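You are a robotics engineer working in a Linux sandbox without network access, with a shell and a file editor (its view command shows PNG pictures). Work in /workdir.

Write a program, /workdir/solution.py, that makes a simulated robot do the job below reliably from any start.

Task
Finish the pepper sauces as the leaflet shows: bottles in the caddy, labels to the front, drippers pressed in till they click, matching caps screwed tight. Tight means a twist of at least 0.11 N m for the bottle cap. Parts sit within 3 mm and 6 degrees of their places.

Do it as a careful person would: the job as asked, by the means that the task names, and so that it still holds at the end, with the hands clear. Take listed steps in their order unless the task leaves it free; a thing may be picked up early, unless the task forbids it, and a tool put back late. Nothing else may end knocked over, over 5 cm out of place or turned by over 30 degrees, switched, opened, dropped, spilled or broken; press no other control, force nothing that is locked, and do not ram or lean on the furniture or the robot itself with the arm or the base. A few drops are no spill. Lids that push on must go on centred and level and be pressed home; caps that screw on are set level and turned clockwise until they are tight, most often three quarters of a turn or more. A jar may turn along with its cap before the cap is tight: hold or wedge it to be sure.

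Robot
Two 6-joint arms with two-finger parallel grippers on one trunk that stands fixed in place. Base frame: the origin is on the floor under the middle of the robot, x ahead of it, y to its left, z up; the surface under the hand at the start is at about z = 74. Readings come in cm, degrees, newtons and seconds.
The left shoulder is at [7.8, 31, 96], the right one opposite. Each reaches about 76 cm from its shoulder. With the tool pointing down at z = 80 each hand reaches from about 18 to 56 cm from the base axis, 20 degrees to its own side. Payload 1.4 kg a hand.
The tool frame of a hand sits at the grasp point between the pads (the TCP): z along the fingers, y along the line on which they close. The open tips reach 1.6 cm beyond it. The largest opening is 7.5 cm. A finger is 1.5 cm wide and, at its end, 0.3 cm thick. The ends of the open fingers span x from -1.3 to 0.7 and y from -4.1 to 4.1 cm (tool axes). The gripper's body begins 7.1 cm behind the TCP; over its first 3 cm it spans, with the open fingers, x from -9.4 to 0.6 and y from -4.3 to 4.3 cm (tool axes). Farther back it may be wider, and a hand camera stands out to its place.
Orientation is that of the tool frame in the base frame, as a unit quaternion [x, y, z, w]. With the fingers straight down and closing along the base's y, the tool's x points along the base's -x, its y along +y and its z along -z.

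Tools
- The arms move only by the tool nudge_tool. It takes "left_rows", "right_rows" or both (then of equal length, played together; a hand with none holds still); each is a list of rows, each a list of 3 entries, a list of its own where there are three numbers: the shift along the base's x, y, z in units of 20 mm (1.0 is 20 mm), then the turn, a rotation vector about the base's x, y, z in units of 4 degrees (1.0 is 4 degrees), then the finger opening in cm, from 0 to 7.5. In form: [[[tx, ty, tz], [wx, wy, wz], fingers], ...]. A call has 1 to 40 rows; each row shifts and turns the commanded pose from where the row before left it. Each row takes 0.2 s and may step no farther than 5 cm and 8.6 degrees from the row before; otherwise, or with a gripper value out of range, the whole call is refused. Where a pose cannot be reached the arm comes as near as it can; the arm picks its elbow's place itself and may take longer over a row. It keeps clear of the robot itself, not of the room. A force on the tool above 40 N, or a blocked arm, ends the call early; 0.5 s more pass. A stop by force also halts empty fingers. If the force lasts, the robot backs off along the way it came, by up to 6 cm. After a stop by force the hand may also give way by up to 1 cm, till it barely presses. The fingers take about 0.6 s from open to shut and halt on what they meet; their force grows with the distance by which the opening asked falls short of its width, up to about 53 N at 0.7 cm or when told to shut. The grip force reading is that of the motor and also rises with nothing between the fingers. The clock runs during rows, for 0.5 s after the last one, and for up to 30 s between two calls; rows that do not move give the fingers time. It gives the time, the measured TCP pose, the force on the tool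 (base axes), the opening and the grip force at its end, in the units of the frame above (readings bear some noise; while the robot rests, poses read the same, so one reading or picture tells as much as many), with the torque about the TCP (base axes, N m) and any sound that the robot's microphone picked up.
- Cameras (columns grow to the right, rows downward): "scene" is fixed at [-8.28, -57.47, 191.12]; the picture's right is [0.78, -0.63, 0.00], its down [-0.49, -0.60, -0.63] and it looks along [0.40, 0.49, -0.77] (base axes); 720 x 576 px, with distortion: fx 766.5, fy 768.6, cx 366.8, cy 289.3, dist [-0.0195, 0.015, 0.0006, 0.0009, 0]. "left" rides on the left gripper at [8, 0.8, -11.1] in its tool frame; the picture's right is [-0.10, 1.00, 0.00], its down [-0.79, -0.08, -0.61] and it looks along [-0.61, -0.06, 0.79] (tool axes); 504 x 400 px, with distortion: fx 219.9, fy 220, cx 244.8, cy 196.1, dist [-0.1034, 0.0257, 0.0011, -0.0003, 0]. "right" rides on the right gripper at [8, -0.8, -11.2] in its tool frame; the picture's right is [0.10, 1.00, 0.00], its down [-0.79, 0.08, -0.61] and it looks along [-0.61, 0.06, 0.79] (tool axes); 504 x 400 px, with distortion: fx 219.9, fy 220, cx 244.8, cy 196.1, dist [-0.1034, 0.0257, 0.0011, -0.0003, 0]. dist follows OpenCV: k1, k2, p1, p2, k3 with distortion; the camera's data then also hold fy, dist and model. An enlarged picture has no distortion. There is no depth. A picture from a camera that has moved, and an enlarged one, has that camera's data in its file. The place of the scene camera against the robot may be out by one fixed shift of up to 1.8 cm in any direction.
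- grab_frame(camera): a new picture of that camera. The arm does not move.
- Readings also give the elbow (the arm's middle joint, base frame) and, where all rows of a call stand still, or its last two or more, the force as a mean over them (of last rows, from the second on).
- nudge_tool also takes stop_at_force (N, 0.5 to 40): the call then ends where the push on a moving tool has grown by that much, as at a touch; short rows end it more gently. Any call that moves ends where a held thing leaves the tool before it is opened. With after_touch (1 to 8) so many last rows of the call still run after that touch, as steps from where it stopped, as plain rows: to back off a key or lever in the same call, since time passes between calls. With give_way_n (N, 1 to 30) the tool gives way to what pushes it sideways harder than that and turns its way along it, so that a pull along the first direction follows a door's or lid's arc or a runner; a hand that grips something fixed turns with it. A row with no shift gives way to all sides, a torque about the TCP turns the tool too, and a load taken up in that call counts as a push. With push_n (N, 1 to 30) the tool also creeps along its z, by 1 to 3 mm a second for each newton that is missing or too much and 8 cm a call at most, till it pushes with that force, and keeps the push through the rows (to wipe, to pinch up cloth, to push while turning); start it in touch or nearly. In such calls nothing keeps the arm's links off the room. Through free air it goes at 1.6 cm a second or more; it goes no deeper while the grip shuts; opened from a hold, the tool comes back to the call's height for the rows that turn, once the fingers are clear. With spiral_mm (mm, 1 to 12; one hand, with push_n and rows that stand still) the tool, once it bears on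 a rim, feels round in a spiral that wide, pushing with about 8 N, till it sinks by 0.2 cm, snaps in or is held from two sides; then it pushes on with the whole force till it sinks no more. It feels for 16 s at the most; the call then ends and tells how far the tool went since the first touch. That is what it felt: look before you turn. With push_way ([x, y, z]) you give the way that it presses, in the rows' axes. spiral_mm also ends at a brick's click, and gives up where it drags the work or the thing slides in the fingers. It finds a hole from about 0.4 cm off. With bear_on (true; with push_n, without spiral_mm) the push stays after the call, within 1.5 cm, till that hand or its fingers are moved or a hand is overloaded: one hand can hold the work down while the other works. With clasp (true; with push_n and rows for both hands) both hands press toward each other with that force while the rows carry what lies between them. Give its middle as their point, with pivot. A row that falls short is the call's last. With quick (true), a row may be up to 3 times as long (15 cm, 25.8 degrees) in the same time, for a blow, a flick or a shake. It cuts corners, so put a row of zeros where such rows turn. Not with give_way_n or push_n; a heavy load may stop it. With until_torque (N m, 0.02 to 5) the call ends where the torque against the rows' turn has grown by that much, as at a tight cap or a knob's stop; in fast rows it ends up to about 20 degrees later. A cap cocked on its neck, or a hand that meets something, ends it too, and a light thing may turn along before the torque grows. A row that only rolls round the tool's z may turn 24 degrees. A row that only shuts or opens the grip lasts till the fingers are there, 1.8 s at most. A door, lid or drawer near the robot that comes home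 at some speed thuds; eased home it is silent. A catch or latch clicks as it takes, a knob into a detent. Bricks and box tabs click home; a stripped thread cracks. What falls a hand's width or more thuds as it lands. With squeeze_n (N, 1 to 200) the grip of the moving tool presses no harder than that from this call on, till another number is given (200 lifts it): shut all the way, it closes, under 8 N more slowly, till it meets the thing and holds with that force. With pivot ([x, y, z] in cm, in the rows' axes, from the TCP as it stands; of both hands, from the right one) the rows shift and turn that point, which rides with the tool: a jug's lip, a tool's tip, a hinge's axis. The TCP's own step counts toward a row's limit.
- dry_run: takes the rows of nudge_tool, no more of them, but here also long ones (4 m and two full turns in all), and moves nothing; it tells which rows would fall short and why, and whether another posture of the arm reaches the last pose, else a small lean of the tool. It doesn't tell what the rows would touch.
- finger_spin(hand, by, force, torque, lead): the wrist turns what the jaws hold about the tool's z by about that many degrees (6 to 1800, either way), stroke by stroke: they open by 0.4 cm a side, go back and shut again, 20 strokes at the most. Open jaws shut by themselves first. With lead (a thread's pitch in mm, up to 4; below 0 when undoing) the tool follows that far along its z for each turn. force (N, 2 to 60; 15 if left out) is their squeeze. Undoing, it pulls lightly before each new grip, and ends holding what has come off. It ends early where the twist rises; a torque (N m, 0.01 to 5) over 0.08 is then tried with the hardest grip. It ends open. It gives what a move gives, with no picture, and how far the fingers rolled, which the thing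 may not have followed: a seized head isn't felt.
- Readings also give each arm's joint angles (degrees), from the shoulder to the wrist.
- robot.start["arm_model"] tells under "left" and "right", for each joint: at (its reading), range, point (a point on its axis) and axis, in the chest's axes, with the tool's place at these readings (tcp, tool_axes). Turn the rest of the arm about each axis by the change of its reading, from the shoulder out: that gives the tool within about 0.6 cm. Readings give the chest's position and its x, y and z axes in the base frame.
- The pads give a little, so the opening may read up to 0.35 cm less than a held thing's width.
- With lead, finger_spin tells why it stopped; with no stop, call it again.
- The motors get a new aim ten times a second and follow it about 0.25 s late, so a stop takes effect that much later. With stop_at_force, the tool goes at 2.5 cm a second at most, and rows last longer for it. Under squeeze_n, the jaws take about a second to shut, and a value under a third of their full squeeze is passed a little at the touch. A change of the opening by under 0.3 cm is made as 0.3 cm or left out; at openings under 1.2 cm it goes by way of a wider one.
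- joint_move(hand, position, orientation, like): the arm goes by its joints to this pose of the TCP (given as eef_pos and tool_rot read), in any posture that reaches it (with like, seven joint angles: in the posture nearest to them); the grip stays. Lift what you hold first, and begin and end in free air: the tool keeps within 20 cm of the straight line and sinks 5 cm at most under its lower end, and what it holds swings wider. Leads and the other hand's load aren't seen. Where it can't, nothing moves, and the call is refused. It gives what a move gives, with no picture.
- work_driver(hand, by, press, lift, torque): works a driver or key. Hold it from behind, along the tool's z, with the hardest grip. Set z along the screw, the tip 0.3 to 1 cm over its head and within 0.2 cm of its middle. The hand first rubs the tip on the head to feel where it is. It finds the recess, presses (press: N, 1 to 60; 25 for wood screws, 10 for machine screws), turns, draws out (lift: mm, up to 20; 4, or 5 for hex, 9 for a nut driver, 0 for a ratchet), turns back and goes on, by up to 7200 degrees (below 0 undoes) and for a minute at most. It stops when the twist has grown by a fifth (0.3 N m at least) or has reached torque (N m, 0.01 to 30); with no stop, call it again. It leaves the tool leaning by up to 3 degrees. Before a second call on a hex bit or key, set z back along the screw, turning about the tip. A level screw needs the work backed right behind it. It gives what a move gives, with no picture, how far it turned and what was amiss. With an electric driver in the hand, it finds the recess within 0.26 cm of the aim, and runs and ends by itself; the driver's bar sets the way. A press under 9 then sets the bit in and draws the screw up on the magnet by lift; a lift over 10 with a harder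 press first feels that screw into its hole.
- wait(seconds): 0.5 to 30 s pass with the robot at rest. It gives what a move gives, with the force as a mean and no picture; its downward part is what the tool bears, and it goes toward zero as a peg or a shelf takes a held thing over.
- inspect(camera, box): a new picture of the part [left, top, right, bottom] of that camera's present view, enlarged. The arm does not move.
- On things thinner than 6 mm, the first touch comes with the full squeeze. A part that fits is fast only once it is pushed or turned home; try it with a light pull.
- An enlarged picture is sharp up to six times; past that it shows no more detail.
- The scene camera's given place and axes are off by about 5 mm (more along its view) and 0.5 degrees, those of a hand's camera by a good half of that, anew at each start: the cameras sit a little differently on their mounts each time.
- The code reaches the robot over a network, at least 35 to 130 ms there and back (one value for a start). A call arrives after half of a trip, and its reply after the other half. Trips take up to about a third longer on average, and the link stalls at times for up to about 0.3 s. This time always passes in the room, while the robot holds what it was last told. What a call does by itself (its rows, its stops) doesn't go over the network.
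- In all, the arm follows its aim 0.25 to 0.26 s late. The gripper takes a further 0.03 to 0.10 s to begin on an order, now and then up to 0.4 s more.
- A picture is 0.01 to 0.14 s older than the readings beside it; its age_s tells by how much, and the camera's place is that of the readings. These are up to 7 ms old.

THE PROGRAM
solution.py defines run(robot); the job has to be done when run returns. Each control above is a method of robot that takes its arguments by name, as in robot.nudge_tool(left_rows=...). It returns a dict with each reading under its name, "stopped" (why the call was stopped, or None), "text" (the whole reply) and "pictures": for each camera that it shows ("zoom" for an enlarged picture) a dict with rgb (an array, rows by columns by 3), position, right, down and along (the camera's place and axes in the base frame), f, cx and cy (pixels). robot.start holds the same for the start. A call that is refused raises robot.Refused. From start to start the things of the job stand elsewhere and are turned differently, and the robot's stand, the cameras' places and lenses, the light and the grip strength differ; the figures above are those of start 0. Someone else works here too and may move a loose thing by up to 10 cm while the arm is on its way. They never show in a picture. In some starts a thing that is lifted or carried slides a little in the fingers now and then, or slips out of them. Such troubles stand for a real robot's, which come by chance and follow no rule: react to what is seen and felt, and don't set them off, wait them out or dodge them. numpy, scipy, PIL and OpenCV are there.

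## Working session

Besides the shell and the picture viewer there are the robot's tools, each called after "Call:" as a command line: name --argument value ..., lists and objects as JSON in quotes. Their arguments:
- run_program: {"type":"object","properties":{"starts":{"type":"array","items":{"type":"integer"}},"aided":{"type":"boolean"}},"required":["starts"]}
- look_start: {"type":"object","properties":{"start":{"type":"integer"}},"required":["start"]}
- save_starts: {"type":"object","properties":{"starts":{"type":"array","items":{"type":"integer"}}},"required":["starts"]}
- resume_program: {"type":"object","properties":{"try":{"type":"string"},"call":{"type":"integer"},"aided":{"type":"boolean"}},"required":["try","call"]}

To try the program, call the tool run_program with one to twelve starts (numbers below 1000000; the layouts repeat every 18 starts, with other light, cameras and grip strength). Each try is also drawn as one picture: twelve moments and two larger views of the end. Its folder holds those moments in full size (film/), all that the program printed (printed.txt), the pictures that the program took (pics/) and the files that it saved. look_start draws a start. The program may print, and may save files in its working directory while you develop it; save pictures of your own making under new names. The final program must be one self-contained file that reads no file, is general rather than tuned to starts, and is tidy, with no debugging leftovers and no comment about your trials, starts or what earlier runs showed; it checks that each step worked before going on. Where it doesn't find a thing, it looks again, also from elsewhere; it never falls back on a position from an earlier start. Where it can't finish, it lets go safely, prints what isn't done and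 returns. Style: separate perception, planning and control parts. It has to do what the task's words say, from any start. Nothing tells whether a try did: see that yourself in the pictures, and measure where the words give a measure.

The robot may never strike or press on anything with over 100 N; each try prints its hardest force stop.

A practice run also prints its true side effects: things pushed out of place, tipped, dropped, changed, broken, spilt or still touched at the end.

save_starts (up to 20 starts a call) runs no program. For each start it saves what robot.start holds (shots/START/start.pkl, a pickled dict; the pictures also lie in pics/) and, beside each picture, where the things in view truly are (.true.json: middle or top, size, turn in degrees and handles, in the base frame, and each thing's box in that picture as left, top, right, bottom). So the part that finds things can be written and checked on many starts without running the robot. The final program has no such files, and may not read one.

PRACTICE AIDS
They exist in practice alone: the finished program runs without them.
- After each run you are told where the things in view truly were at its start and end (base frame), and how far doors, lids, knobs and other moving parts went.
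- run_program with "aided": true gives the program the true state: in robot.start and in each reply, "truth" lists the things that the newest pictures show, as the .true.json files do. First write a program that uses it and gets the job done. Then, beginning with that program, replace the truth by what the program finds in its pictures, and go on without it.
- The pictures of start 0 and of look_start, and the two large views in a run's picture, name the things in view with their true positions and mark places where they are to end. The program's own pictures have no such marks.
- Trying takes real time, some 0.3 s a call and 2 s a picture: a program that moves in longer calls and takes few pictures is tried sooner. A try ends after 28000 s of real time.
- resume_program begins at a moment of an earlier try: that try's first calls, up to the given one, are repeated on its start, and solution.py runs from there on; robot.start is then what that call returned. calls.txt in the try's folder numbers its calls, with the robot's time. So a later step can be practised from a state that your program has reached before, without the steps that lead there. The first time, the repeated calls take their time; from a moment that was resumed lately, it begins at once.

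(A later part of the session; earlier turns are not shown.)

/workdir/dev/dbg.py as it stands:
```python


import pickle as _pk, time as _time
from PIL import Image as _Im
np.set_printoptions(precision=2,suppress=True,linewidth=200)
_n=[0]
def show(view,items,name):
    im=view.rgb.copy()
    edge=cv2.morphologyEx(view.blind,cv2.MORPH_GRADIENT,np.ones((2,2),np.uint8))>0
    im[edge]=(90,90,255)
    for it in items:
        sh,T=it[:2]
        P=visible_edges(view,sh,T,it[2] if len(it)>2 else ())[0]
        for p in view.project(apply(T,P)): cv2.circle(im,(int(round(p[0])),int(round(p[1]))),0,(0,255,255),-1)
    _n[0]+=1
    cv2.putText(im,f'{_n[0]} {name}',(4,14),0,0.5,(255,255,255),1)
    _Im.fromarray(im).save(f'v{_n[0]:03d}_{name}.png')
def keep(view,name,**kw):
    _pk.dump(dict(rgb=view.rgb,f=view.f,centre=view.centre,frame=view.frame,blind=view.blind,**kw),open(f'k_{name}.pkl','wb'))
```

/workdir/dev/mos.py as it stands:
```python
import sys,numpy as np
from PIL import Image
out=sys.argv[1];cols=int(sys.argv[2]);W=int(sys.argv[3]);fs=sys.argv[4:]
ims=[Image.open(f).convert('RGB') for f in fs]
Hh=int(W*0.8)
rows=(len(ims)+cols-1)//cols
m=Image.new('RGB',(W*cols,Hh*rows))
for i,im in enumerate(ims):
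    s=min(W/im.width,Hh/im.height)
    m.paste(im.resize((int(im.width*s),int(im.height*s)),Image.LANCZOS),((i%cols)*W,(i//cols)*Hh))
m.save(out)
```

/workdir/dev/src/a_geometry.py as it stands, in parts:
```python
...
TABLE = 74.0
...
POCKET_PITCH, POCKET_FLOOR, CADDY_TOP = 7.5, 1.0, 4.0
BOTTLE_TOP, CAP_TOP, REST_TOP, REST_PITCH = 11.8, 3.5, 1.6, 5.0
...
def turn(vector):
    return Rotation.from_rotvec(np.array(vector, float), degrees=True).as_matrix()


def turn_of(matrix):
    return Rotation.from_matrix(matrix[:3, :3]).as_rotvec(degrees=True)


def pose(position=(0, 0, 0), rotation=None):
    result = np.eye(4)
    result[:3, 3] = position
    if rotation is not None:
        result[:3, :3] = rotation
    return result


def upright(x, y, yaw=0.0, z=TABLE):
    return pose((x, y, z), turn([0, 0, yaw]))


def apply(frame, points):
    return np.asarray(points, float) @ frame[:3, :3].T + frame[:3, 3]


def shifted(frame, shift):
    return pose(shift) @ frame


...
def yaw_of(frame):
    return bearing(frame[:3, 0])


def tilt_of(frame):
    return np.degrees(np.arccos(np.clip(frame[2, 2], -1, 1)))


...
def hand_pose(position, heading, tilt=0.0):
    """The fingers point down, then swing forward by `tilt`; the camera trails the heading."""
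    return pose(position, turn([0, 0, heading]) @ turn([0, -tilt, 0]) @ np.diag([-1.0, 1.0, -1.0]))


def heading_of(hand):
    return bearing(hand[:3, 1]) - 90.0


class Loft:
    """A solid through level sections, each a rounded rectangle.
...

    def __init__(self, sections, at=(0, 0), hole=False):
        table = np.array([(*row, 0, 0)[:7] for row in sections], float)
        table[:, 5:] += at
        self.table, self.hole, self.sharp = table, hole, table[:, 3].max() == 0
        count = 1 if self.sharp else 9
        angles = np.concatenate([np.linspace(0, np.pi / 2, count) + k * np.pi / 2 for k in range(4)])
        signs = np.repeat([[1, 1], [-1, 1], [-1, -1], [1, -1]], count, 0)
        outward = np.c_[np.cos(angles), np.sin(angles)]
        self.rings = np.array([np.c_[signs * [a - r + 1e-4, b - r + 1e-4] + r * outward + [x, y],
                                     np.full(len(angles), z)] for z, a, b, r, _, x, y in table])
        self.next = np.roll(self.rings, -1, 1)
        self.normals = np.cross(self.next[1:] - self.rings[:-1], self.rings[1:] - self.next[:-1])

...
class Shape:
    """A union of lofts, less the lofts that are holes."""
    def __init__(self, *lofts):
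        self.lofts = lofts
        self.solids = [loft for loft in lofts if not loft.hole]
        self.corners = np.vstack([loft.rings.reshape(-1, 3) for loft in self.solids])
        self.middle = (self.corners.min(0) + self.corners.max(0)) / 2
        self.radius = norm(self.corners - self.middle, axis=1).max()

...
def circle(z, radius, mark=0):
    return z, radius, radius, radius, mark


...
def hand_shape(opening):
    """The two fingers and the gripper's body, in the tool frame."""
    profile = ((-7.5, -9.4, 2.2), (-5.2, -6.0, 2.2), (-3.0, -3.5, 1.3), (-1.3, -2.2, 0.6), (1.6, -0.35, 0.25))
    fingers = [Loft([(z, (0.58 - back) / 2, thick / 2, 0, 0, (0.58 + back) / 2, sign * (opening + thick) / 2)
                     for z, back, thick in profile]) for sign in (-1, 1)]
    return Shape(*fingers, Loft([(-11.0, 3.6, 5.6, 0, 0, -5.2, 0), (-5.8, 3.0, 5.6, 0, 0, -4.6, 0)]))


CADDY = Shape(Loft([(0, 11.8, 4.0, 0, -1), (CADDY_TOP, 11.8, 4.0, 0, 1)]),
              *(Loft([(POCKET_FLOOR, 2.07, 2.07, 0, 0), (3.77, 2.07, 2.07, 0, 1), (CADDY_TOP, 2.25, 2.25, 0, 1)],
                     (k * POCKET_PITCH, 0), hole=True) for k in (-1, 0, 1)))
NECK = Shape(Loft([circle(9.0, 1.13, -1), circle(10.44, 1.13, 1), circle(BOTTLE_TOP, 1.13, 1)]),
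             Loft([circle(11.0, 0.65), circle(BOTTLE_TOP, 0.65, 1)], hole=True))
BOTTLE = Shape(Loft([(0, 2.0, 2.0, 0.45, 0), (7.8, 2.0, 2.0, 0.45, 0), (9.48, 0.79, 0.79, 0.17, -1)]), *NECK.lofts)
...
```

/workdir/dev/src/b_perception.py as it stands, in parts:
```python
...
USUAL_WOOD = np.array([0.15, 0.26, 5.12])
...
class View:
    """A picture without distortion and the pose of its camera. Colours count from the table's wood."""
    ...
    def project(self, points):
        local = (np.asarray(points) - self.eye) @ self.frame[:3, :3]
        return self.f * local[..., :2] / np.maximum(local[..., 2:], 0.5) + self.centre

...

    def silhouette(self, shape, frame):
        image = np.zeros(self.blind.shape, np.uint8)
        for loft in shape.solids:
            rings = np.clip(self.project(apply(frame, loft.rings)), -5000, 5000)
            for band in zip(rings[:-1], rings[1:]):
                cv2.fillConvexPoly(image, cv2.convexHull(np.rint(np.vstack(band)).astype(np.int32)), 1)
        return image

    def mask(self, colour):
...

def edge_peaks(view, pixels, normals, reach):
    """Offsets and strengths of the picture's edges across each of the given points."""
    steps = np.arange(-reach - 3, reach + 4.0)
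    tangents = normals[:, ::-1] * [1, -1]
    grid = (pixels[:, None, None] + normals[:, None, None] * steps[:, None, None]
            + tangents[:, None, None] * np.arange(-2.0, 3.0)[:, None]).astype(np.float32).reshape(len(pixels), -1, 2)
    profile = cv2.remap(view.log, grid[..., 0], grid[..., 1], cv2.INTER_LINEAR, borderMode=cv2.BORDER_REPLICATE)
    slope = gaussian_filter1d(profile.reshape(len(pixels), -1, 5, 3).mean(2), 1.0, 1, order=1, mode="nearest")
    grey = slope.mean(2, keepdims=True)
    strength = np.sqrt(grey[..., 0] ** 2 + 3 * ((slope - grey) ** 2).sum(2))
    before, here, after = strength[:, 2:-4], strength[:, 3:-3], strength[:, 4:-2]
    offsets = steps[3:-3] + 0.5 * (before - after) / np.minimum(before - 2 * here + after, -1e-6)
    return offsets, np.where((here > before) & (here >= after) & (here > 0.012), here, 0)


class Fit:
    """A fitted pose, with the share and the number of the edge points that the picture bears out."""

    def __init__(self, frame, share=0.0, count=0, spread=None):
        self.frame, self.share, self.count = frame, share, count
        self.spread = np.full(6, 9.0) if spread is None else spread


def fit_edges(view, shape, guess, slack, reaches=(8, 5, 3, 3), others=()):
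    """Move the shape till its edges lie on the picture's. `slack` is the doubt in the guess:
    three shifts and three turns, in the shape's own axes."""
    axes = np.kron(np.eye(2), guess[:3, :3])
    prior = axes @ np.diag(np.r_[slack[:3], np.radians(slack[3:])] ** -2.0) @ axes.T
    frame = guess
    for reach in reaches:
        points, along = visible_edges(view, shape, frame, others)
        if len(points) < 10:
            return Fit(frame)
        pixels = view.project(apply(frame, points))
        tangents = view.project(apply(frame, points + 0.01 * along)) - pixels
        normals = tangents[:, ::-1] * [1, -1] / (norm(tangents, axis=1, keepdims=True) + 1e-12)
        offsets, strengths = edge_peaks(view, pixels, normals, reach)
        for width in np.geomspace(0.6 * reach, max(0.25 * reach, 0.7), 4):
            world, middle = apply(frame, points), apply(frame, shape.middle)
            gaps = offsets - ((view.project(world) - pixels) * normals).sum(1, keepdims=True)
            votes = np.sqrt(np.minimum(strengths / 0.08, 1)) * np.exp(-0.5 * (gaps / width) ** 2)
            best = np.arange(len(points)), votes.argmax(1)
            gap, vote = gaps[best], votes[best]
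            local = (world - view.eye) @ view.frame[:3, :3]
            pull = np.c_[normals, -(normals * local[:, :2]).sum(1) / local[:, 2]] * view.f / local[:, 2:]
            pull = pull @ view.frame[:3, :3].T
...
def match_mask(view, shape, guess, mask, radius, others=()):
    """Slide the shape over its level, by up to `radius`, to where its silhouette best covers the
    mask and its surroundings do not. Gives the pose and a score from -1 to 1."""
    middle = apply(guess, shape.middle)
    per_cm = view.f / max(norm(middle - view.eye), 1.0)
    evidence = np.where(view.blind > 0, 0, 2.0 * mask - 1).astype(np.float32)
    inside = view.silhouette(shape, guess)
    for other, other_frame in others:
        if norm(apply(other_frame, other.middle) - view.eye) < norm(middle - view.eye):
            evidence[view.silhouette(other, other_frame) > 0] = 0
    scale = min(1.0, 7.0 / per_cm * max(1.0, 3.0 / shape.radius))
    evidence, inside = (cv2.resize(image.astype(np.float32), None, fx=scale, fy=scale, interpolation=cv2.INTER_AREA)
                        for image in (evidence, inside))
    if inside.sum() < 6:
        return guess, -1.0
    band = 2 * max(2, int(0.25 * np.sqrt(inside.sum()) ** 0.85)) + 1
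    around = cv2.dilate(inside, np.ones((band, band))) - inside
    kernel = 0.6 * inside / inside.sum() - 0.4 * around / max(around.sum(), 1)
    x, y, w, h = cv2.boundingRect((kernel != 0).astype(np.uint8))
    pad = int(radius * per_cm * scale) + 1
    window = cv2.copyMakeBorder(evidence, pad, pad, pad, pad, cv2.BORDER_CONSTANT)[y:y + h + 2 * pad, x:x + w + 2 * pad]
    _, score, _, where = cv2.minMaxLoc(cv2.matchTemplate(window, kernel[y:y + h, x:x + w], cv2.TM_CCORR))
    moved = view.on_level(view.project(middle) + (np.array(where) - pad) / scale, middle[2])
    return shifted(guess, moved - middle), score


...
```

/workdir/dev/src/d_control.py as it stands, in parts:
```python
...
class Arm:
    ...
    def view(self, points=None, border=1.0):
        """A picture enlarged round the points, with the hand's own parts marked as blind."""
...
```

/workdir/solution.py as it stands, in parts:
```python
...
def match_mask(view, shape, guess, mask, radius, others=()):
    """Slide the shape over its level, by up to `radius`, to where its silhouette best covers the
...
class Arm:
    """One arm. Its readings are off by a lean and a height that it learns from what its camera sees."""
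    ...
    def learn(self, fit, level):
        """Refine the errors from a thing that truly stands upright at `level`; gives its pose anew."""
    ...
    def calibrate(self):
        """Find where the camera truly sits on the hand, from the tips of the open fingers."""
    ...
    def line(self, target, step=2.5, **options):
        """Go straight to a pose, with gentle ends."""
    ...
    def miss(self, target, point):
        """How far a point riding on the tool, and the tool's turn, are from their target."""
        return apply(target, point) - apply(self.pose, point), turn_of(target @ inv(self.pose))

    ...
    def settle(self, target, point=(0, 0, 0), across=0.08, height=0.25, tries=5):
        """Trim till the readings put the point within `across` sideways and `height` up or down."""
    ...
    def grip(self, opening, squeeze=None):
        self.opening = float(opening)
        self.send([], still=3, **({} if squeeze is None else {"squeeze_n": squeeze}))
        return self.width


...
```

View /tmp/m.png

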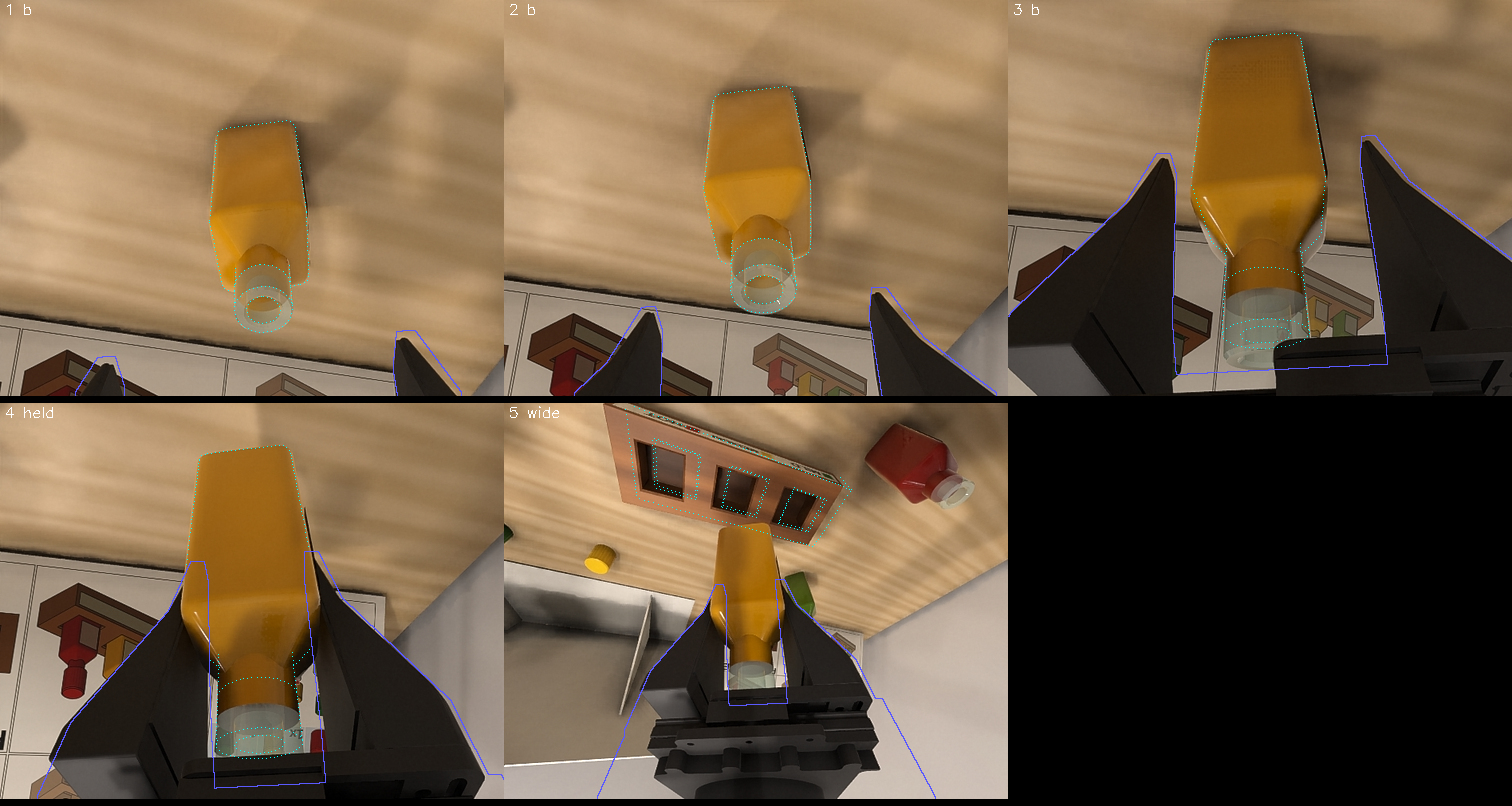

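```bash
cd /workdir/dev; cat > off.py <<'E'
import glob,pickle,sys
exec(''.join(open(f).read() for f in sorted(glob.glob('/workdir/dev/src/[a-d]_*.py'))))
exec(open('/workdir/dev/dbg.py').read())
def load(p):
    k=pickle.load(open(p,'rb'))
    v=View(dict(rgb=k['rgb'],f=k['f'],cx=k['centre'][0],cy=k['centre'][1]),k['frame'],k.get('wood',USUAL_WOOD)); v.blind=k['blind']
    return v,k
E
cat > t1.py <<'E'
exec(open('/workdir/dev/off.py').read())
import os; os.chdir('/tmp')
v,k=load('/workdir/runs/006_start16/k_held.pkl')
T=k['T']; print(v.f,v.centre,v.size)
best=[]
for dx in (-.6,0,.6):
  for dz in (-.5,0,.5):
    for ry in (-3,0,3):
        g=T@pose([dx,0,dz],turn([0,ry,0]))
        f=fit_edges(v,BOTTLE,g,np.array([1,1,1,4,4,3.]),(12,8,5,3,3))
        d=inv(T)@f.frame
        best.append((f.share,f.count,d[:3,3],turn_of(d),f.frame))
best.sort(key=lambda b:-b[0])
for b in best[:8]: print(b[:4])
show(v,[(BOTTLE,best[0][4])],'best')
E
python3 t1.py; cd /tmp; python3 -c "
from PIL import Image
im=Image.open('/tmp/v001_best.png'); im.resize((im.width*2,im.height*2),Image.LANCZOS).save('/tmp/m.png')"
```

```text
368.9 [252.5 204. ] [504 396]
(np.float64(0.7844827586206896), np.int64(182), array([ 0.06, -0.  , -0.68]), array([-0.05, -0.62, -0.03]))
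(np.float64(0.7801724137931034), np.int64(181), array([ 0.06, -0.01, -0.68]), array([-0.07, -0.64,  0.12]))
(np.float64(0.7478260869565218), np.int64(172), array([-0.38,  0.14, -0.72]), array([0.64, 0.96, 0.44]))
(np.float64(0.7434782608695653), np.int64(171), array([-0.38,  0.14, -0.73]), array([0.63, 0.92, 0.46]))
(np.float64(0.7066115702479339), np.int64(171), array([ 0.24, -0.05,  0.46]), array([-0.28, -1.4 ,  0.08]))
(np.float64(0.6974789915966386), np.int64(166), array([ 0.05, -0.01,  0.08]), array([-0.07, -0.53,  0.31]))
(np.float64(0.6861924686192469), np.int64(164), array([ 0.04, -0.01,  0.08]), array([-0.07, -0.44,  0.3 ]))
(np.float64(0.6694560669456067), np.int64(160), array([ 0.06, -0.01,  0.12]), array([-0.04, -0.37, -0.01]))
```

View /tmp/m.png

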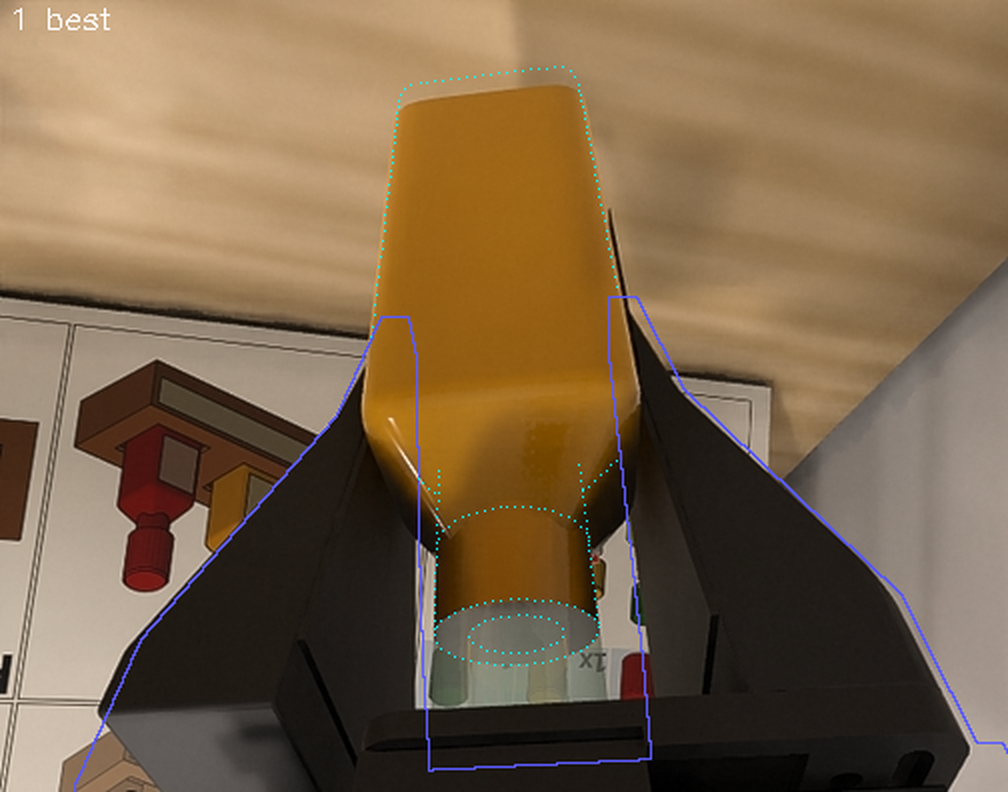

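```bash
cd /workdir; ls runs/006_start16/pics; cat runs/006_start16/calls.txt | cut -c1-160 | tail -25; cat dev/cal.py | head -60
```

```text
000_left.json
000_left.png
000_right.json
000_right.png
000_scene.json
000_scene.png
005_zoom.json
005_zoom.png
006_zoom.json
006_zoom.png
010_zoom.json
010_zoom.png
012_zoom.json
012_zoom.png
020_zoom.json
020_zoom.png
030_zoom.json
030_zoom.png
031_left.json
031_left.png
039_zoom.json
039_zoom.png
9 10.0 s inspect
10 11.9 s nudge_tool
11 12.0 s inspect
12 14.2 s nudge_tool
13 15.2 s nudge_tool
14 16.1 s nudge_tool
15 17.1 s nudge_tool
16 18.1 s nudge_tool
17 19.1 s nudge_tool
18 19.2 s inspect
19 22.0 s nudge_tool
20 23.8 s nudge_tool
21 24.8 s nudge_tool
22 25.7 s nudge_tool
23 26.7 s nudge_tool
24 27.7 s nudge_tool
25 28.7 s nudge_tool
26 28.8 s inspect
27 29.0 s grab_frame
28 31.0 s nudge_tool
29 32.0 s nudge_tool
30 35.2 s nudge_tool
31 38.4 s nudge_tool
32 39.4 s nudge_tool
33 39.5 s inspect
from fit0 import *
from kin import *
from an3 import init
import pickle,sys
from PIL import Image
def calib(items,maker,keys,G,iters=5,sig=[2,2,2,5,5,5]):
    G=dict(G)
    for it in range(iters):
        Hs=np.eye(len(keys))*1/0.3**2; bs=np.zeros(len(keys)); qs=[];infos=[]
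        for item in items:
            v,T=item; sh=maker(G)
            T,q,info=fit(v,sh,T,sig,(6,4,3) if it<2 else (3,3)); item[1]=T; qs.append(q); infos.append(info)
            sels,i,t=info['idx']; n=info['n']; w=info['wt']
            def pts(g,T):
                A,B=maker(g).segs(sels); return v.project(apply(T,A[i]+t[:,None]*(B-A)[i]))
            u0=pts(G,T); res=((info['hit']-u0)*n).sum(1)
            Jg=np.array([((pts({**G,k:G[k]+1e-3},T)-u0)*n).sum(1)/1e-3 for k in keys]).T
            Jp=np.array([((pts(G,T@frame(rv(e[3:]),e[:3]))-u0)*n).sum(1)/1e-4 for e in np.eye(6)*1e-4]).T
            sw=np.sqrt(w)[:,None]; Jg=Jg*sw; Jp=Jp*sw; r=res*sw[:,0]
            Pj=np.linalg.solve(Jp.T@Jp+np.diag([.1,.1,.1,100,100,100]),Jp.T)
            Jg=Jg-Jp@(Pj@Jg); r=r-Jp@(Pj@r)
            Hs+=Jg.T@Jg; bs+=Jg.T@r
        x=np.linalg.solve(Hs,bs)
        for k,d in zip(keys,x): G[k]+=d
        print({k:round(G[k],3) for k in keys},np.round(np.mean(qs),3))
    print(np.round(qs,2))
    return G,infos
if __name__=='__main__':
    data=pickle.load(open('cad.pkl','rb'))
    items=[[View(pickle.load(open(f'../runs/{r}/{s}{k}.pkl','rb'))['pic']),T] for r,s,k,T,q in data if q>0.8]
    G2,_=calib(items[::2],caddy,['pi','po','pc','pitch'],G)
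    ims=[]
    def ld(n): return View(pickle.load(open(f'../runs/005_start16/{n}.pkl','rb'))['pic'])
    items=[]
    for k in range(6):
        v=ld(f'b{k}'); L=v.log; T=init(v,bottle(G),frame(Rz(-161),[43.4,32.8,74]),(L[...,0]-L[...,2])>0.9)
        T,q,_=fit(v,bottle(G),T,[2,2,2,5,5,5],(16,12,8,5,3)); items.append([v,T]); items.append([ld(f'n{k}'),T])
    for a,b in zip(items[::2],items[1::2]): b[1]=fit(b[0],bottle(G),a[1],[.2,.2,.2,.5,.5,.5],(10,6,4))[0]
    G2,inf=calib(items,bottle,['br','bs','bt','ba','br2','nr','liq','ni'],G,8)
    ims+=[draw(v,bottle(G2),T,i,1) for (v,T),i in zip(items,inf)][:8]
    items=[]
    for k in range(3):
        v=ld(f'dw{k}'); L=v.log; T=init(v,rest(G),frame(Rz(-75),[28.2,-25,74]),(L[...,0]-L[...,1])>0.25)
        T,q,_=fit(v,rest(G),T,[2,2,2,5,5,5],(16,12,8,5,3)); items.append([v,T]); v=ld(f'd{k}'); items.append([v,fit(v,rest(G),T,[.2,.2,.2,.5,.5,.5],(10,6,4))[0]])
    G2,inf=calib(items,rest,['dr','dh','d1','d2','dt','d3'],G,8)
    ims+=[draw(v,rest(G2),T,i,1) for (v,T),i in zip(items,inf)][:2]
    items=[]
    for k in range(3):
        v=ld(f'cw{k}'); L=v.log; T=init(v,cap(G),frame(Rz(-75),[38,-32.9,74]),(L[...,0]-L[...,1])>0.7)
        T,q,_=fit(v,cap(G),T,[2,2,2,5,5,5],(16,12,8,5,3)); v=ld(f'c{k}'); items.append([v,fit(v,cap(G),T,[2,2,2,5,5,5],(10,6,4))[0]])
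    G2,inf=calib(items,cap,['cr','cc','ct'],G,8)
    ims+=[draw(v,cap(G2),T,i,1) for (v,T),i in zip(items,inf)][:2]
    Image.fromarray(np.vstack([np.hstack(ims[i:i+4]) for i in (0,4,8)])).save('../pics/z.png')
```

```bash
cd /workdir/runs/006_start16/pics; python3 -c "
from PIL import Image
a=[Image.open(f).convert('RGB') for f in ('020_zoom.png','012_zoom.png')]
im=Image.new('RGB',(2*700,1188))
im.paste(a[0].crop((130,0,363,396)).resize((700,1188),Image.LANCZOS),(0,0))
im.paste(a[1].crop((140,0,373,396)).resize((700,1188),Image.LANCZOS),(700,0))
im.save('/tmp/m.png')"; cat 020_zoom.json; echo; cat 012_zoom.json
```

```text
{"position": [33.72, 30.08, 88.3], "right": [-0.2521, 0.9667, 0.0426], "down": [0.5763, 0.1146, 0.8092], "along": [0.7773, 0.2286, -0.5861], "f": 362.6, "cx": 254.8, "cy": 194.4, "age_s": 0.05}
{"position": [34.04, 29.96, 95.87], "right": [-0.2567, 0.9657, 0.0403], "down": [0.5792, 0.1203, 0.8063], "along": [0.7737, 0.2304, -0.5902], "f": 406.6, "cx": 256.4, "cy": 352.8, "age_s": 0.03}
```

View /tmp/m.png

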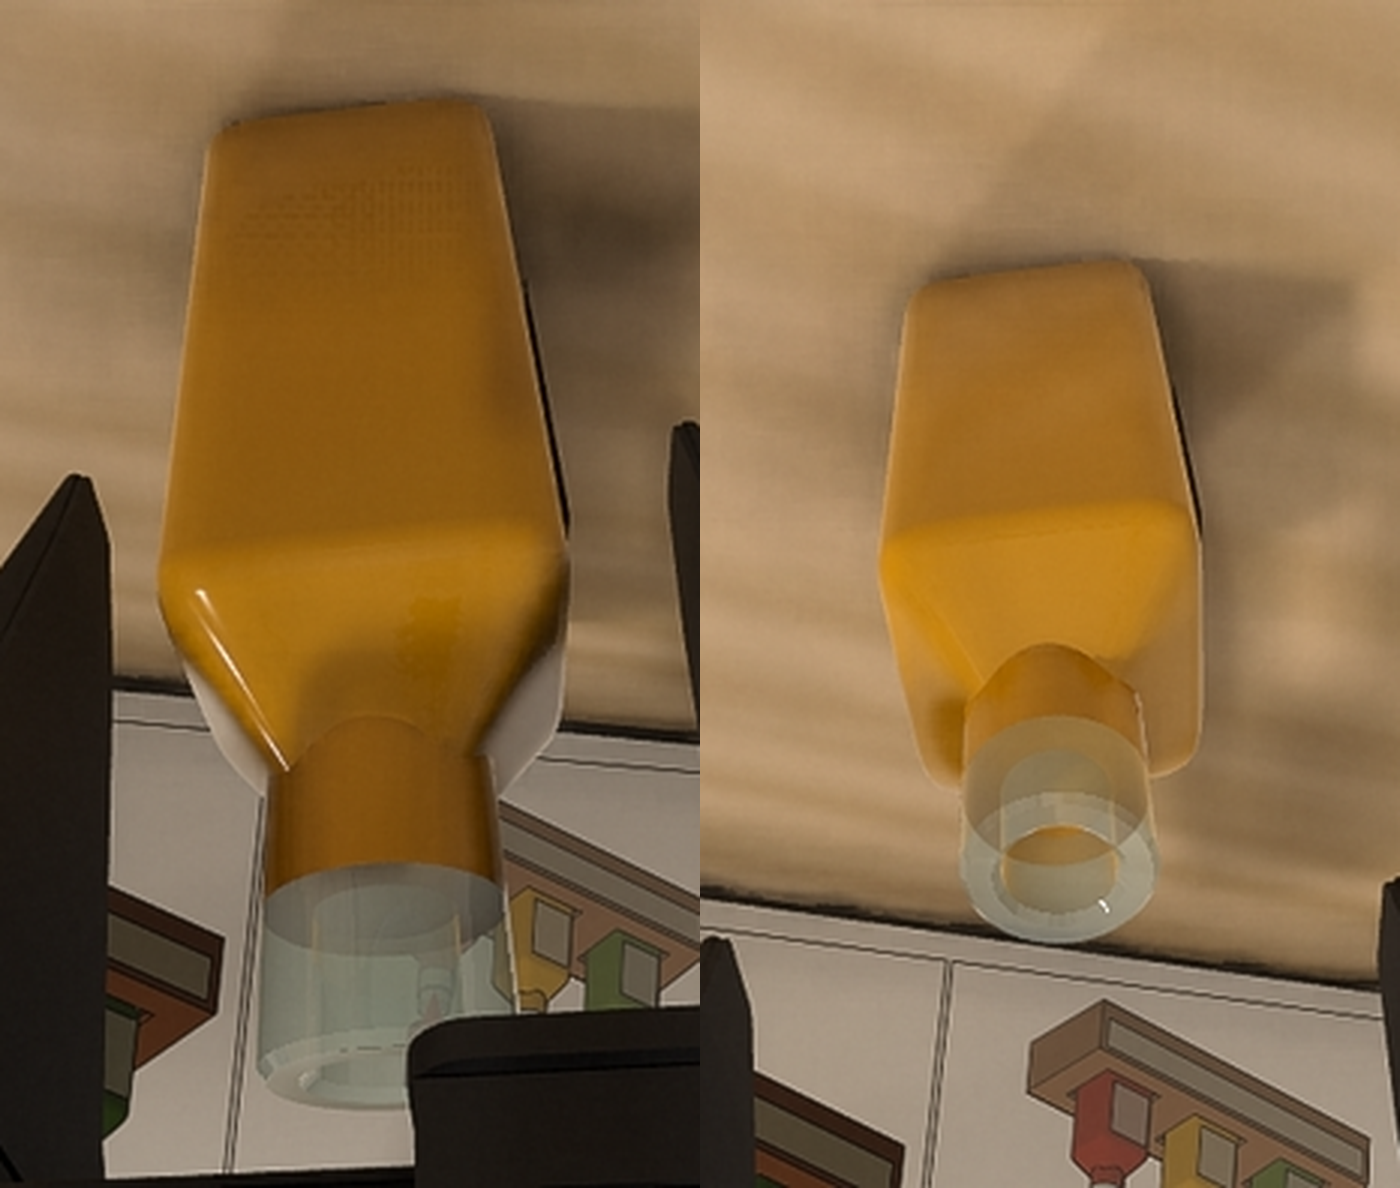

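```bash
cd /workdir/dev; cat > t1.py <<'E'
exec(open('/workdir/dev/off.py').read())
import os; os.chdir('/tmp')
v,k=load('/workdir/runs/006_start16/k_held.pkl')
T=k['T']@inv(pose([-0.47,0.16,-0.01],turn([0.61,2.49,0.42])))
show(v,[(BOTTLE,T)],'nom')
best=[]
for dx in (-.6,0,.6):
 for dy in (-.6,0,.6):
  for dz in (0,.5,1,1.5):
    for ry in (-3,0,3):
        g=T@pose([dx,dy,dz],turn([0,ry,0]))
        f=fit_edges(v,BOTTLE,g,np.array([1,1,1,4,4,3.]),(12,8,5,3,3))
        d=inv(T)@f.frame
        best.append((round(f.share,2),f.count,d[:3,3],turn_of(d),f.frame))
best.sort(key=lambda b:-b[0])
for b in best[:8]: print(b[:4])
show(v,[(BOTTLE,best[0][4])],'best')
E
python3 t1.py; cd /tmp; python3 /workdir/dev/mos.py /tmp/m.png 2 800 v001_nom.png v002_best.png
```

```text
(np.float64(0.69), np.int64(165), array([-0.42,  0.15,  0.06]), array([0.57, 2.  , 0.6 ]))
(np.float64(0.69), np.int64(164), array([-0.51,  0.17, -0.07]), array([0.64, 2.8 , 0.31]))
(np.float64(0.69), np.int64(168), array([-0.21,  0.1 ,  0.44]), array([0.32, 1.12, 0.54]))
(np.float64(0.69), np.int64(149), array([ 0.06, -0.  ,  0.85]), array([-0.27, -0.26,  0.41]))
(np.float64(0.68), np.int64(162), array([-0.42,  0.16,  0.06]), array([0.58, 1.99, 0.45]))
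(np.float64(0.68), np.int64(162), array([-0.42,  0.15,  0.07]), array([0.57, 2.  , 0.49]))
(np.float64(0.68), np.int64(159), array([-0.85,  0.29, -0.66]), array([1.21, 3.81, 0.47]))
(np.float64(0.68), np.int64(160), array([-0.17,  0.1 ,  0.4 ]), array([-0.13, -1.67,  0.76]))
```

View /tmp/m.png

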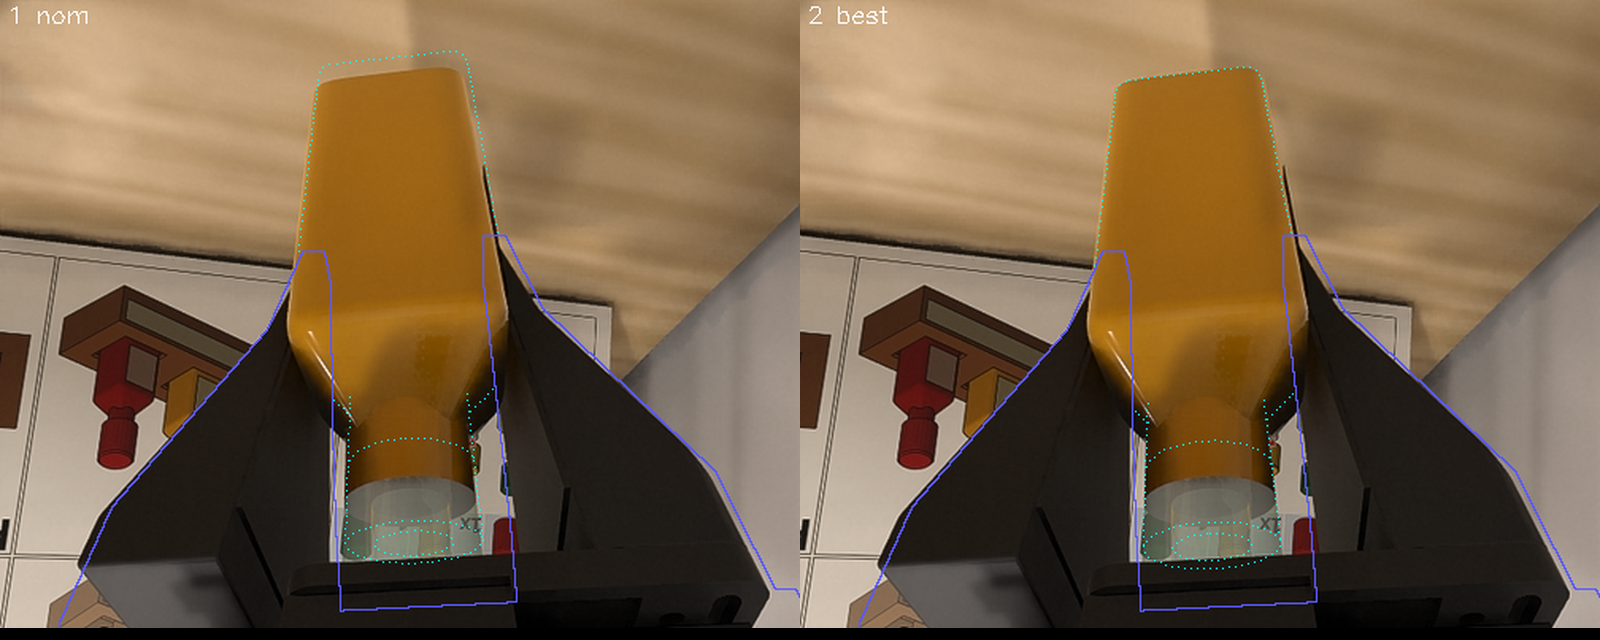

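```bash
cd /workdir/dev; python3 - <<'E'
import re
p='src/a_geometry.py'; s=open(p).read()
s=s.replace('''    def __init__(self, sections, at=(0, 0), hole=False):
        table = np.array([(*row, 0, 0)[:7] for row in sections], float)
        table[:, 5:] += at
        self.table, self.hole, self.sharp = table, hole, table[:, 3].max() == 0''','''    def __init__(self, sections, at=(0, 0), hole=False, glass=False):
        table = np.array([(*row, 0, 0)[:7] for row in sections], float)
        table[:, 5:] += at
        self.table, self.hole, self.glass, self.sharp = table, hole, glass, table[:, 3].max() == 0''')
s=s.replace('''NECK = Shape(Loft([circle(9.0, 1.13, -1), circle(10.44, 1.13, 1), circle(BOTTLE_TOP, 1.13, 1)]),
''','''NECK = Shape(Loft([circle(9.0, 1.13, -1), circle(10.44, 1.13, -1)]),
             Loft([circle(10.44, 1.13, 1), circle(BOTTLE_TOP, 1.13, 1)], glass=True),
''')
s=s.replace('''Loft([(-11.0, 3.6, 5.6, 0, 0, -5.2, 0), (-5.8, 3.0, 5.6, 0, 0, -4.6, 0)]))''','''Loft([(-11.0, 3.6, 5.6, 0, 0, -5.2, 0), (-5.8, 3.3, 5.6, 0, 0, -4.3, 0)]))''')
open(p,'w').write(s)
p='src/b_perception.py'; s=open(p).read()
s=s.replace('''    def silhouette(self, shape, frame):
        image = np.zeros(self.blind.shape, np.uint8)
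        for loft in shape.solids:
            rings = np.clip(self.project(apply(frame, loft.rings)), -5000, 5000)
            for band in zip(rings[:-1], rings[1:]):
                cv2.fillConvexPoly(image, cv2.convexHull(np.rint(np.vstack(band)).astype(np.int32)), 1)
        return image
''','''    def silhouette(self, shape, frame, glass=1):
        image = np.zeros(self.blind.shape, np.uint8)
        for loft in shape.solids:
            rings = np.clip(self.project(apply(frame, loft.rings)), -5000, 5000)
            for band in zip(rings[:-1], rings[1:]):
                hull = cv2.convexHull(np.rint(np.vstack(band)).astype(np.int32))
                cv2.fillConvexPoly(image, hull, glass if loft.glass else 1)
        return image
''')
a=s.index('def edge_peaks'); b=s.index('class Fit')
s=s[:a]+'''def profiles(image, pixels, normals, steps):
    """The image across each of the points, averaged a little way along the edge."""
    tangents = normals[:, ::-1] * [1, -1]
    grid = (pixels[:, None, None] + normals[:, None, None] * steps[:, None, None]
            + tangents[:, None, None] * np.arange(-2.0, 3.0)[:, None]).astype(np.float32).reshape(len(pixels), -1, 2)
    values = cv2.remap(np.float32(image), grid[..., 0], grid[..., 1], cv2.INTER_LINEAR, borderMode=cv2.BORDER_REPLICATE)
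    return values.reshape(len(pixels), len(steps), 5, -1).mean(2)


def edge_peaks(view, pixels, normals, reach, mask=None, expected=None):
    """Offsets and strengths of the edges across each point: those of the picture, or those of a
    mask that run the same way round as the expected one's."""
    steps = np.arange(-reach - 3, reach + 4.0)
    slope = gaussian_filter1d(profiles(view.log if mask is None else mask, pixels, normals, steps),
                              1.0, 1, order=1, mode="nearest")
    if mask is None:
        grey = slope.mean(2, keepdims=True)
        strength = np.sqrt(grey[..., 0] ** 2 + 3 * ((slope - grey) ** 2).sum(2))
    else:
        sense = np.rint(np.diff(profiles(expected, pixels, normals, np.array([-2.5, 2.5]))[..., 0]))
        strength = 0.25 * np.maximum(slope[..., 0] * sense, 0)
    before, here, after = strength[:, 2:-4], strength[:, 3:-3], strength[:, 4:-2]
    offsets = steps[3:-3] + 0.5 * (before - after) / np.minimum(before - 2 * here + after, -1e-6)
    return offsets, np.where((here > before) & (here >= after) & (here > 0.012), here, 0)


'''+s[b:]
s=s.replace('''reaches=(8, 5, 3, 3), others=()):
    """Move the shape till its edges lie on the picture's. `slack` is the doubt in the guess:
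    three shifts and three turns, in the shape's own axes."""''','''reaches=(5, 3, 3), others=(), mask=None, rough=()):
    """Move the shape till its edges lie on the picture's. `slack` is the doubt in the guess: three
    shifts and three turns, in the shape's own axes. The `rough` reaches first seek a mask's outline."""''')
s=s.replace('''    for reach in reaches:
        points''','''    for stage, reach in enumerate((*rough, *reaches)):
        points''')
s=s.replace('''        offsets, strengths = edge_peaks(view, pixels, normals, reach)
''','''        outline = (mask, view.silhouette(shape, frame, glass=0)) if stage < len(rough) else ()
        offsets, strengths = edge_peaks(view, pixels, normals, reach, *outline)
''')
s=s.replace('''    inside = view.silhouette(shape, guess)
''','''    inside = view.silhouette(shape, guess, glass=0)
''')
open(p,'w').write(s)
E
cat > t1.py <<'E'
exec(open('/workdir/dev/off.py').read())
import os; os.chdir('/tmp')
v,k=load('/workdir/runs/006_start16/k_held.pkl')
T=k['T']@inv(pose([-0.47,0.16,-0.01],turn([0.61,2.49,0.42])))
best=[]
for dx in (-.6,0,.6):
  for dz in (-.5,0,.5,1,1.5):
        g=T@pose([dx,0,dz],turn([0,0,0]))
        f=fit_edges(v,BOTTLE,g,np.array([1,1,1,4,4,3.]),mask=v.mask('yellow'),rough=(40,20,8))
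        d=inv(T)@f.frame
        best.append((round(f.share,2),f.count,d[:3,3],turn_of(d),f.frame))
for b in best: print(b[:4])
best.sort(key=lambda b:-b[0])
show(v,[(BOTTLE,best[0][4])],'best')
cv2.imwrite('/tmp/mask.png',v.mask('yellow').astype(np.uint8)*255)
E
python3 t1.py; cd /tmp; python3 /workdir/dev/mos.py /tmp/m.png 2 800 v001_best.png mask.png
```

```text
(np.float64(0.68), np.int64(161), array([-0.18,  0.11,  0.39]), array([-0.13, -1.69,  0.56]))
(np.float64(0.67), np.int64(159), array([-0.18,  0.11,  0.39]), array([-0.15, -1.67,  0.57]))
(np.float64(0.68), np.int64(160), array([-0.18,  0.11,  0.39]), array([-0.14, -1.68,  0.61]))
(np.float64(0.68), np.int64(160), array([-0.18,  0.11,  0.39]), array([-0.14, -1.68,  0.61]))
(np.float64(0.68), np.int64(161), array([-0.18,  0.11,  0.39]), array([-0.12, -1.67,  0.49]))
(np.float64(0.69), np.int64(164), array([-0.18,  0.11,  0.39]), array([-0.11, -1.68,  0.55]))
(np.float64(0.67), np.int64(160), array([-0.18,  0.11,  0.39]), array([-0.12, -1.67,  0.5 ]))
(np.float64(0.66), np.int64(157), array([-0.18,  0.11,  0.39]), array([-0.14, -1.65,  0.53]))
(np.float64(0.67), np.int64(158), array([-0.18,  0.11,  0.39]), array([-0.14, -1.67,  0.56]))
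(np.float64(0.68), np.int64(161), array([-0.18,  0.1 ,  0.39]), array([-0.15, -1.66,  0.66]))
(np.float64(0.6), np.int64(141), array([-0.66,  0.19, -0.32]), array([ 0.77,  3.93, -0.32]))
(np.float64(0.68), np.int64(160), array([-0.18,  0.11,  0.39]), array([-0.14, -1.67,  0.6 ]))
(np.float64(0.68), np.int64(160), array([-0.18,  0.1 ,  0.39]), array([-0.16, -1.66,  0.69]))
(np.float64(0.67), np.int64(159), array([-0.18,  0.11,  0.39]), array([-0.14, -1.66,  0.64]))
(np.float64(0.66), np.int64(158), array([-0.18,  0.11,  0.4 ]), array([-0.11, -1.63,  0.51]))
```

View /tmp/m.png

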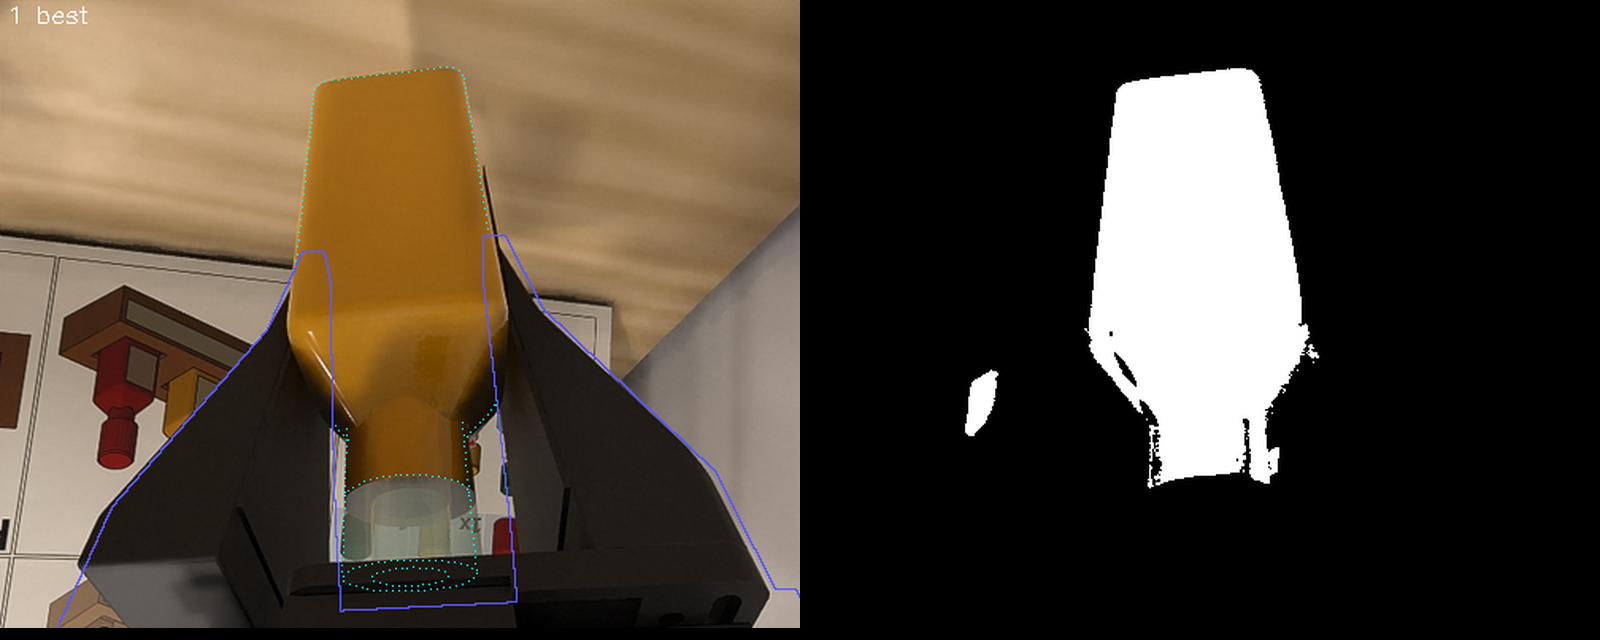

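```bash
cd /workdir/dev; python3 - <<'E'
p='src/a_geometry.py'; s=open(p).read()
s=s.replace('''Loft([(-11.0, 3.6, 5.6, 0, 0, -5.2, 0), (-5.8, 3.3, 5.6, 0, 0, -4.3, 0)]))''','''Loft([(-11.0, 5.0, 5.6, 0, 0, -4.4, 0), (-6.0, 4.1, 5.6, 0, 0, -3.5, 0)]))''')
open(p,'w').write(s)
E
cat > xlib.py <<'E'

def truths(robot,cam='scene'): return robot.grab_frame(camera=cam)['truth']
def pick(T,name,near):
    c=[t for t in T if t['name']==name]
    return min(c,key=lambda t:norm(np.array(t['centre'][:2])-np.array(near)[:2])) if c else None
def tp(t): return upright(t['centre'][0],t['centre'][1],t['yaw'],t['centre'][2]-t['size'][2]/2)
def look(arm,shape,guess,colour,name,level=TABLE,radius=4,others=(),border=3,points=None,slack=(1,1,1,3,3,6.),learn=True,rough=(16,8)):
    v=arm.view(apply(guess,shape.corners if points is None else points),border)
    m=v.mask(colour)
    g,sc=match_mask(v,shape,guess,m,radius,others) if radius else (guess,0)
    f=fit_edges(v,shape,g,np.array(slack,float),others=others,mask=m,rough=rough)
    show(v,[(shape,f.frame,others)],name); keep(v,f'{_n[0]:03d}_'+name,T=f.frame,wood=arm.wood,others=[o[1] for o in others],hand=arm.pose)
    T=arm.learn(f,level) if f.share>0.6 and learn else f.frame
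    print(_n[0],name,'score %.2f share %.2f'%(sc,f.share),f.count,'at',T[:3,3],'yaw %.1f tilt %.1f'%(yaw_of(T),tilt_of(T)),'err',arm.error)
    return T
def go(arm,T,point=(0,0,0),**kw):
    ok=arm.line(T,**kw); m0=arm.miss(T,point); s=arm.settle(T,point); m=arm.miss(T,point)
    if not ok or not s: print('  go',ok,s,*m0,'->',*m,arm.stopped or '')
def extra(arm): return [l for l in arm.text.split('\n') if not l.startswith(('left','right','chest','clock'))]
E
cat > e5.py <<'E'
def run(robot):
    L=Arm(robot,'left');R=Arm(robot,'right')
    cad=tp(pick(robot.start['truth'],'sauce caddy',(0,0)))
    go(R,hand_pose([28,-35,100],0,0))
    for a in (L,R): print(a.calibrate(),a.mount[:3,3]-a.given_mount[:3,3])
    b=upright(43.4,32.8,-161)
    go(L,hand_pose([41,32,93],19,15))
    b=look(L,BOTTLE,b,'yellow','b')
    g=hand_pose([0,0,6.8],180,15)
    go(L,shifted(b@g,[0,0,7.5]))
    b=look(L,BOTTLE,b,'yellow','b')
    go(L,shifted(b@g,[0,0,2]))
    b=look(L,BOTTLE,b,'yellow','b',radius=0,border=1)
    go(L,b@g)
    print(L.grip(0,30))
    b=look(L,BOTTLE,b,'yellow','b',radius=0,border=1,learn=False)
    held=inv(L.pose)@b; print('held',(g@held)[:3,3],turn_of(g@held))
    go(L,shifted(b@g,[0,0,14]))
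    def inhand(held):
        h=inv(L.pose)@look(L,BOTTLE,L.pose@held,'yellow','held',radius=0,border=.5,slack=(.5,.15,.7,1,1.5,1),learn=False)
        print('   held',(g@h)[:3,3],turn_of(g@h)); return h
    held=inhand(held)
    K=pose(rotation=turn([0,0,-90]))
    tgt=lambda up,d=(0,0): cad@K@pose([*d,CADDY_TOP+up])@inv(held)
    a=L.pose; e=tgt(10)
    go(L,hand_pose((a[:3,3]+e[:3,3])/2,heading_of(e),15))
    go(L,e)
    oth=lambda:[(BOTTLE,L.pose@held)]
    cad=look(L,CADDY,cad,'brown','cad',others=oth())
    for d in ((0,0),(.2,0),(0,.3),(-.3,0),(.4,0),(0,-.5),(-.5,.3),(.6,0)):
        go(L,tgt(2.0,d),held[:3,3])
        cad=look(L,CADDY,cad,'brown','cad',others=oth(),radius=0,border=.5)
        go(L,tgt(.7,d),held[:3,3])
        held=inhand(held)
        cad=look(L,CADDY,cad,'brown','cad',others=oth(),radius=0,border=.5)
        go(L,tgt(.7,d),held[:3,3])
        T=truths(robot,'left'); tb=pick(T,'pepper sauce bottle',cad[:3,3]); tc=pick(T,'sauce caddy',(0,0))
        rel=inv(cad@K)@L.pose@held; tr=inv(tp(tc)@K)@tp(tb)
        print('D',d,'vision mid',apply(rel,[0,0,5.9]),turn_of(rel),'truth mid',apply(tr,[0,0,5.9]),turn_of(tr),tb['tilt'],tb['foot_top_z'],'force',L.force)
        z0=L.pose[2,3]
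        L.line(tgt(-3.3,d),step=.4,stop_at_force=10)
        T=truths(robot,'left'); tb=pick(T,'pepper sauce bottle',cad[:3,3]); tc=pick(T,'sauce caddy',(0,0))
        print('   sank %.2f'%(z0-L.pose[2,3]),L.stopped,L.force,tb['centre'],tb['tilt'],tb['foot_top_z'],tc['centre'],tc['yaw'],extra(L))
E
cat src/[a-d]_*.py dbg.py xlib.py e5.py > ../solution.py
```

```text
(no output)
```

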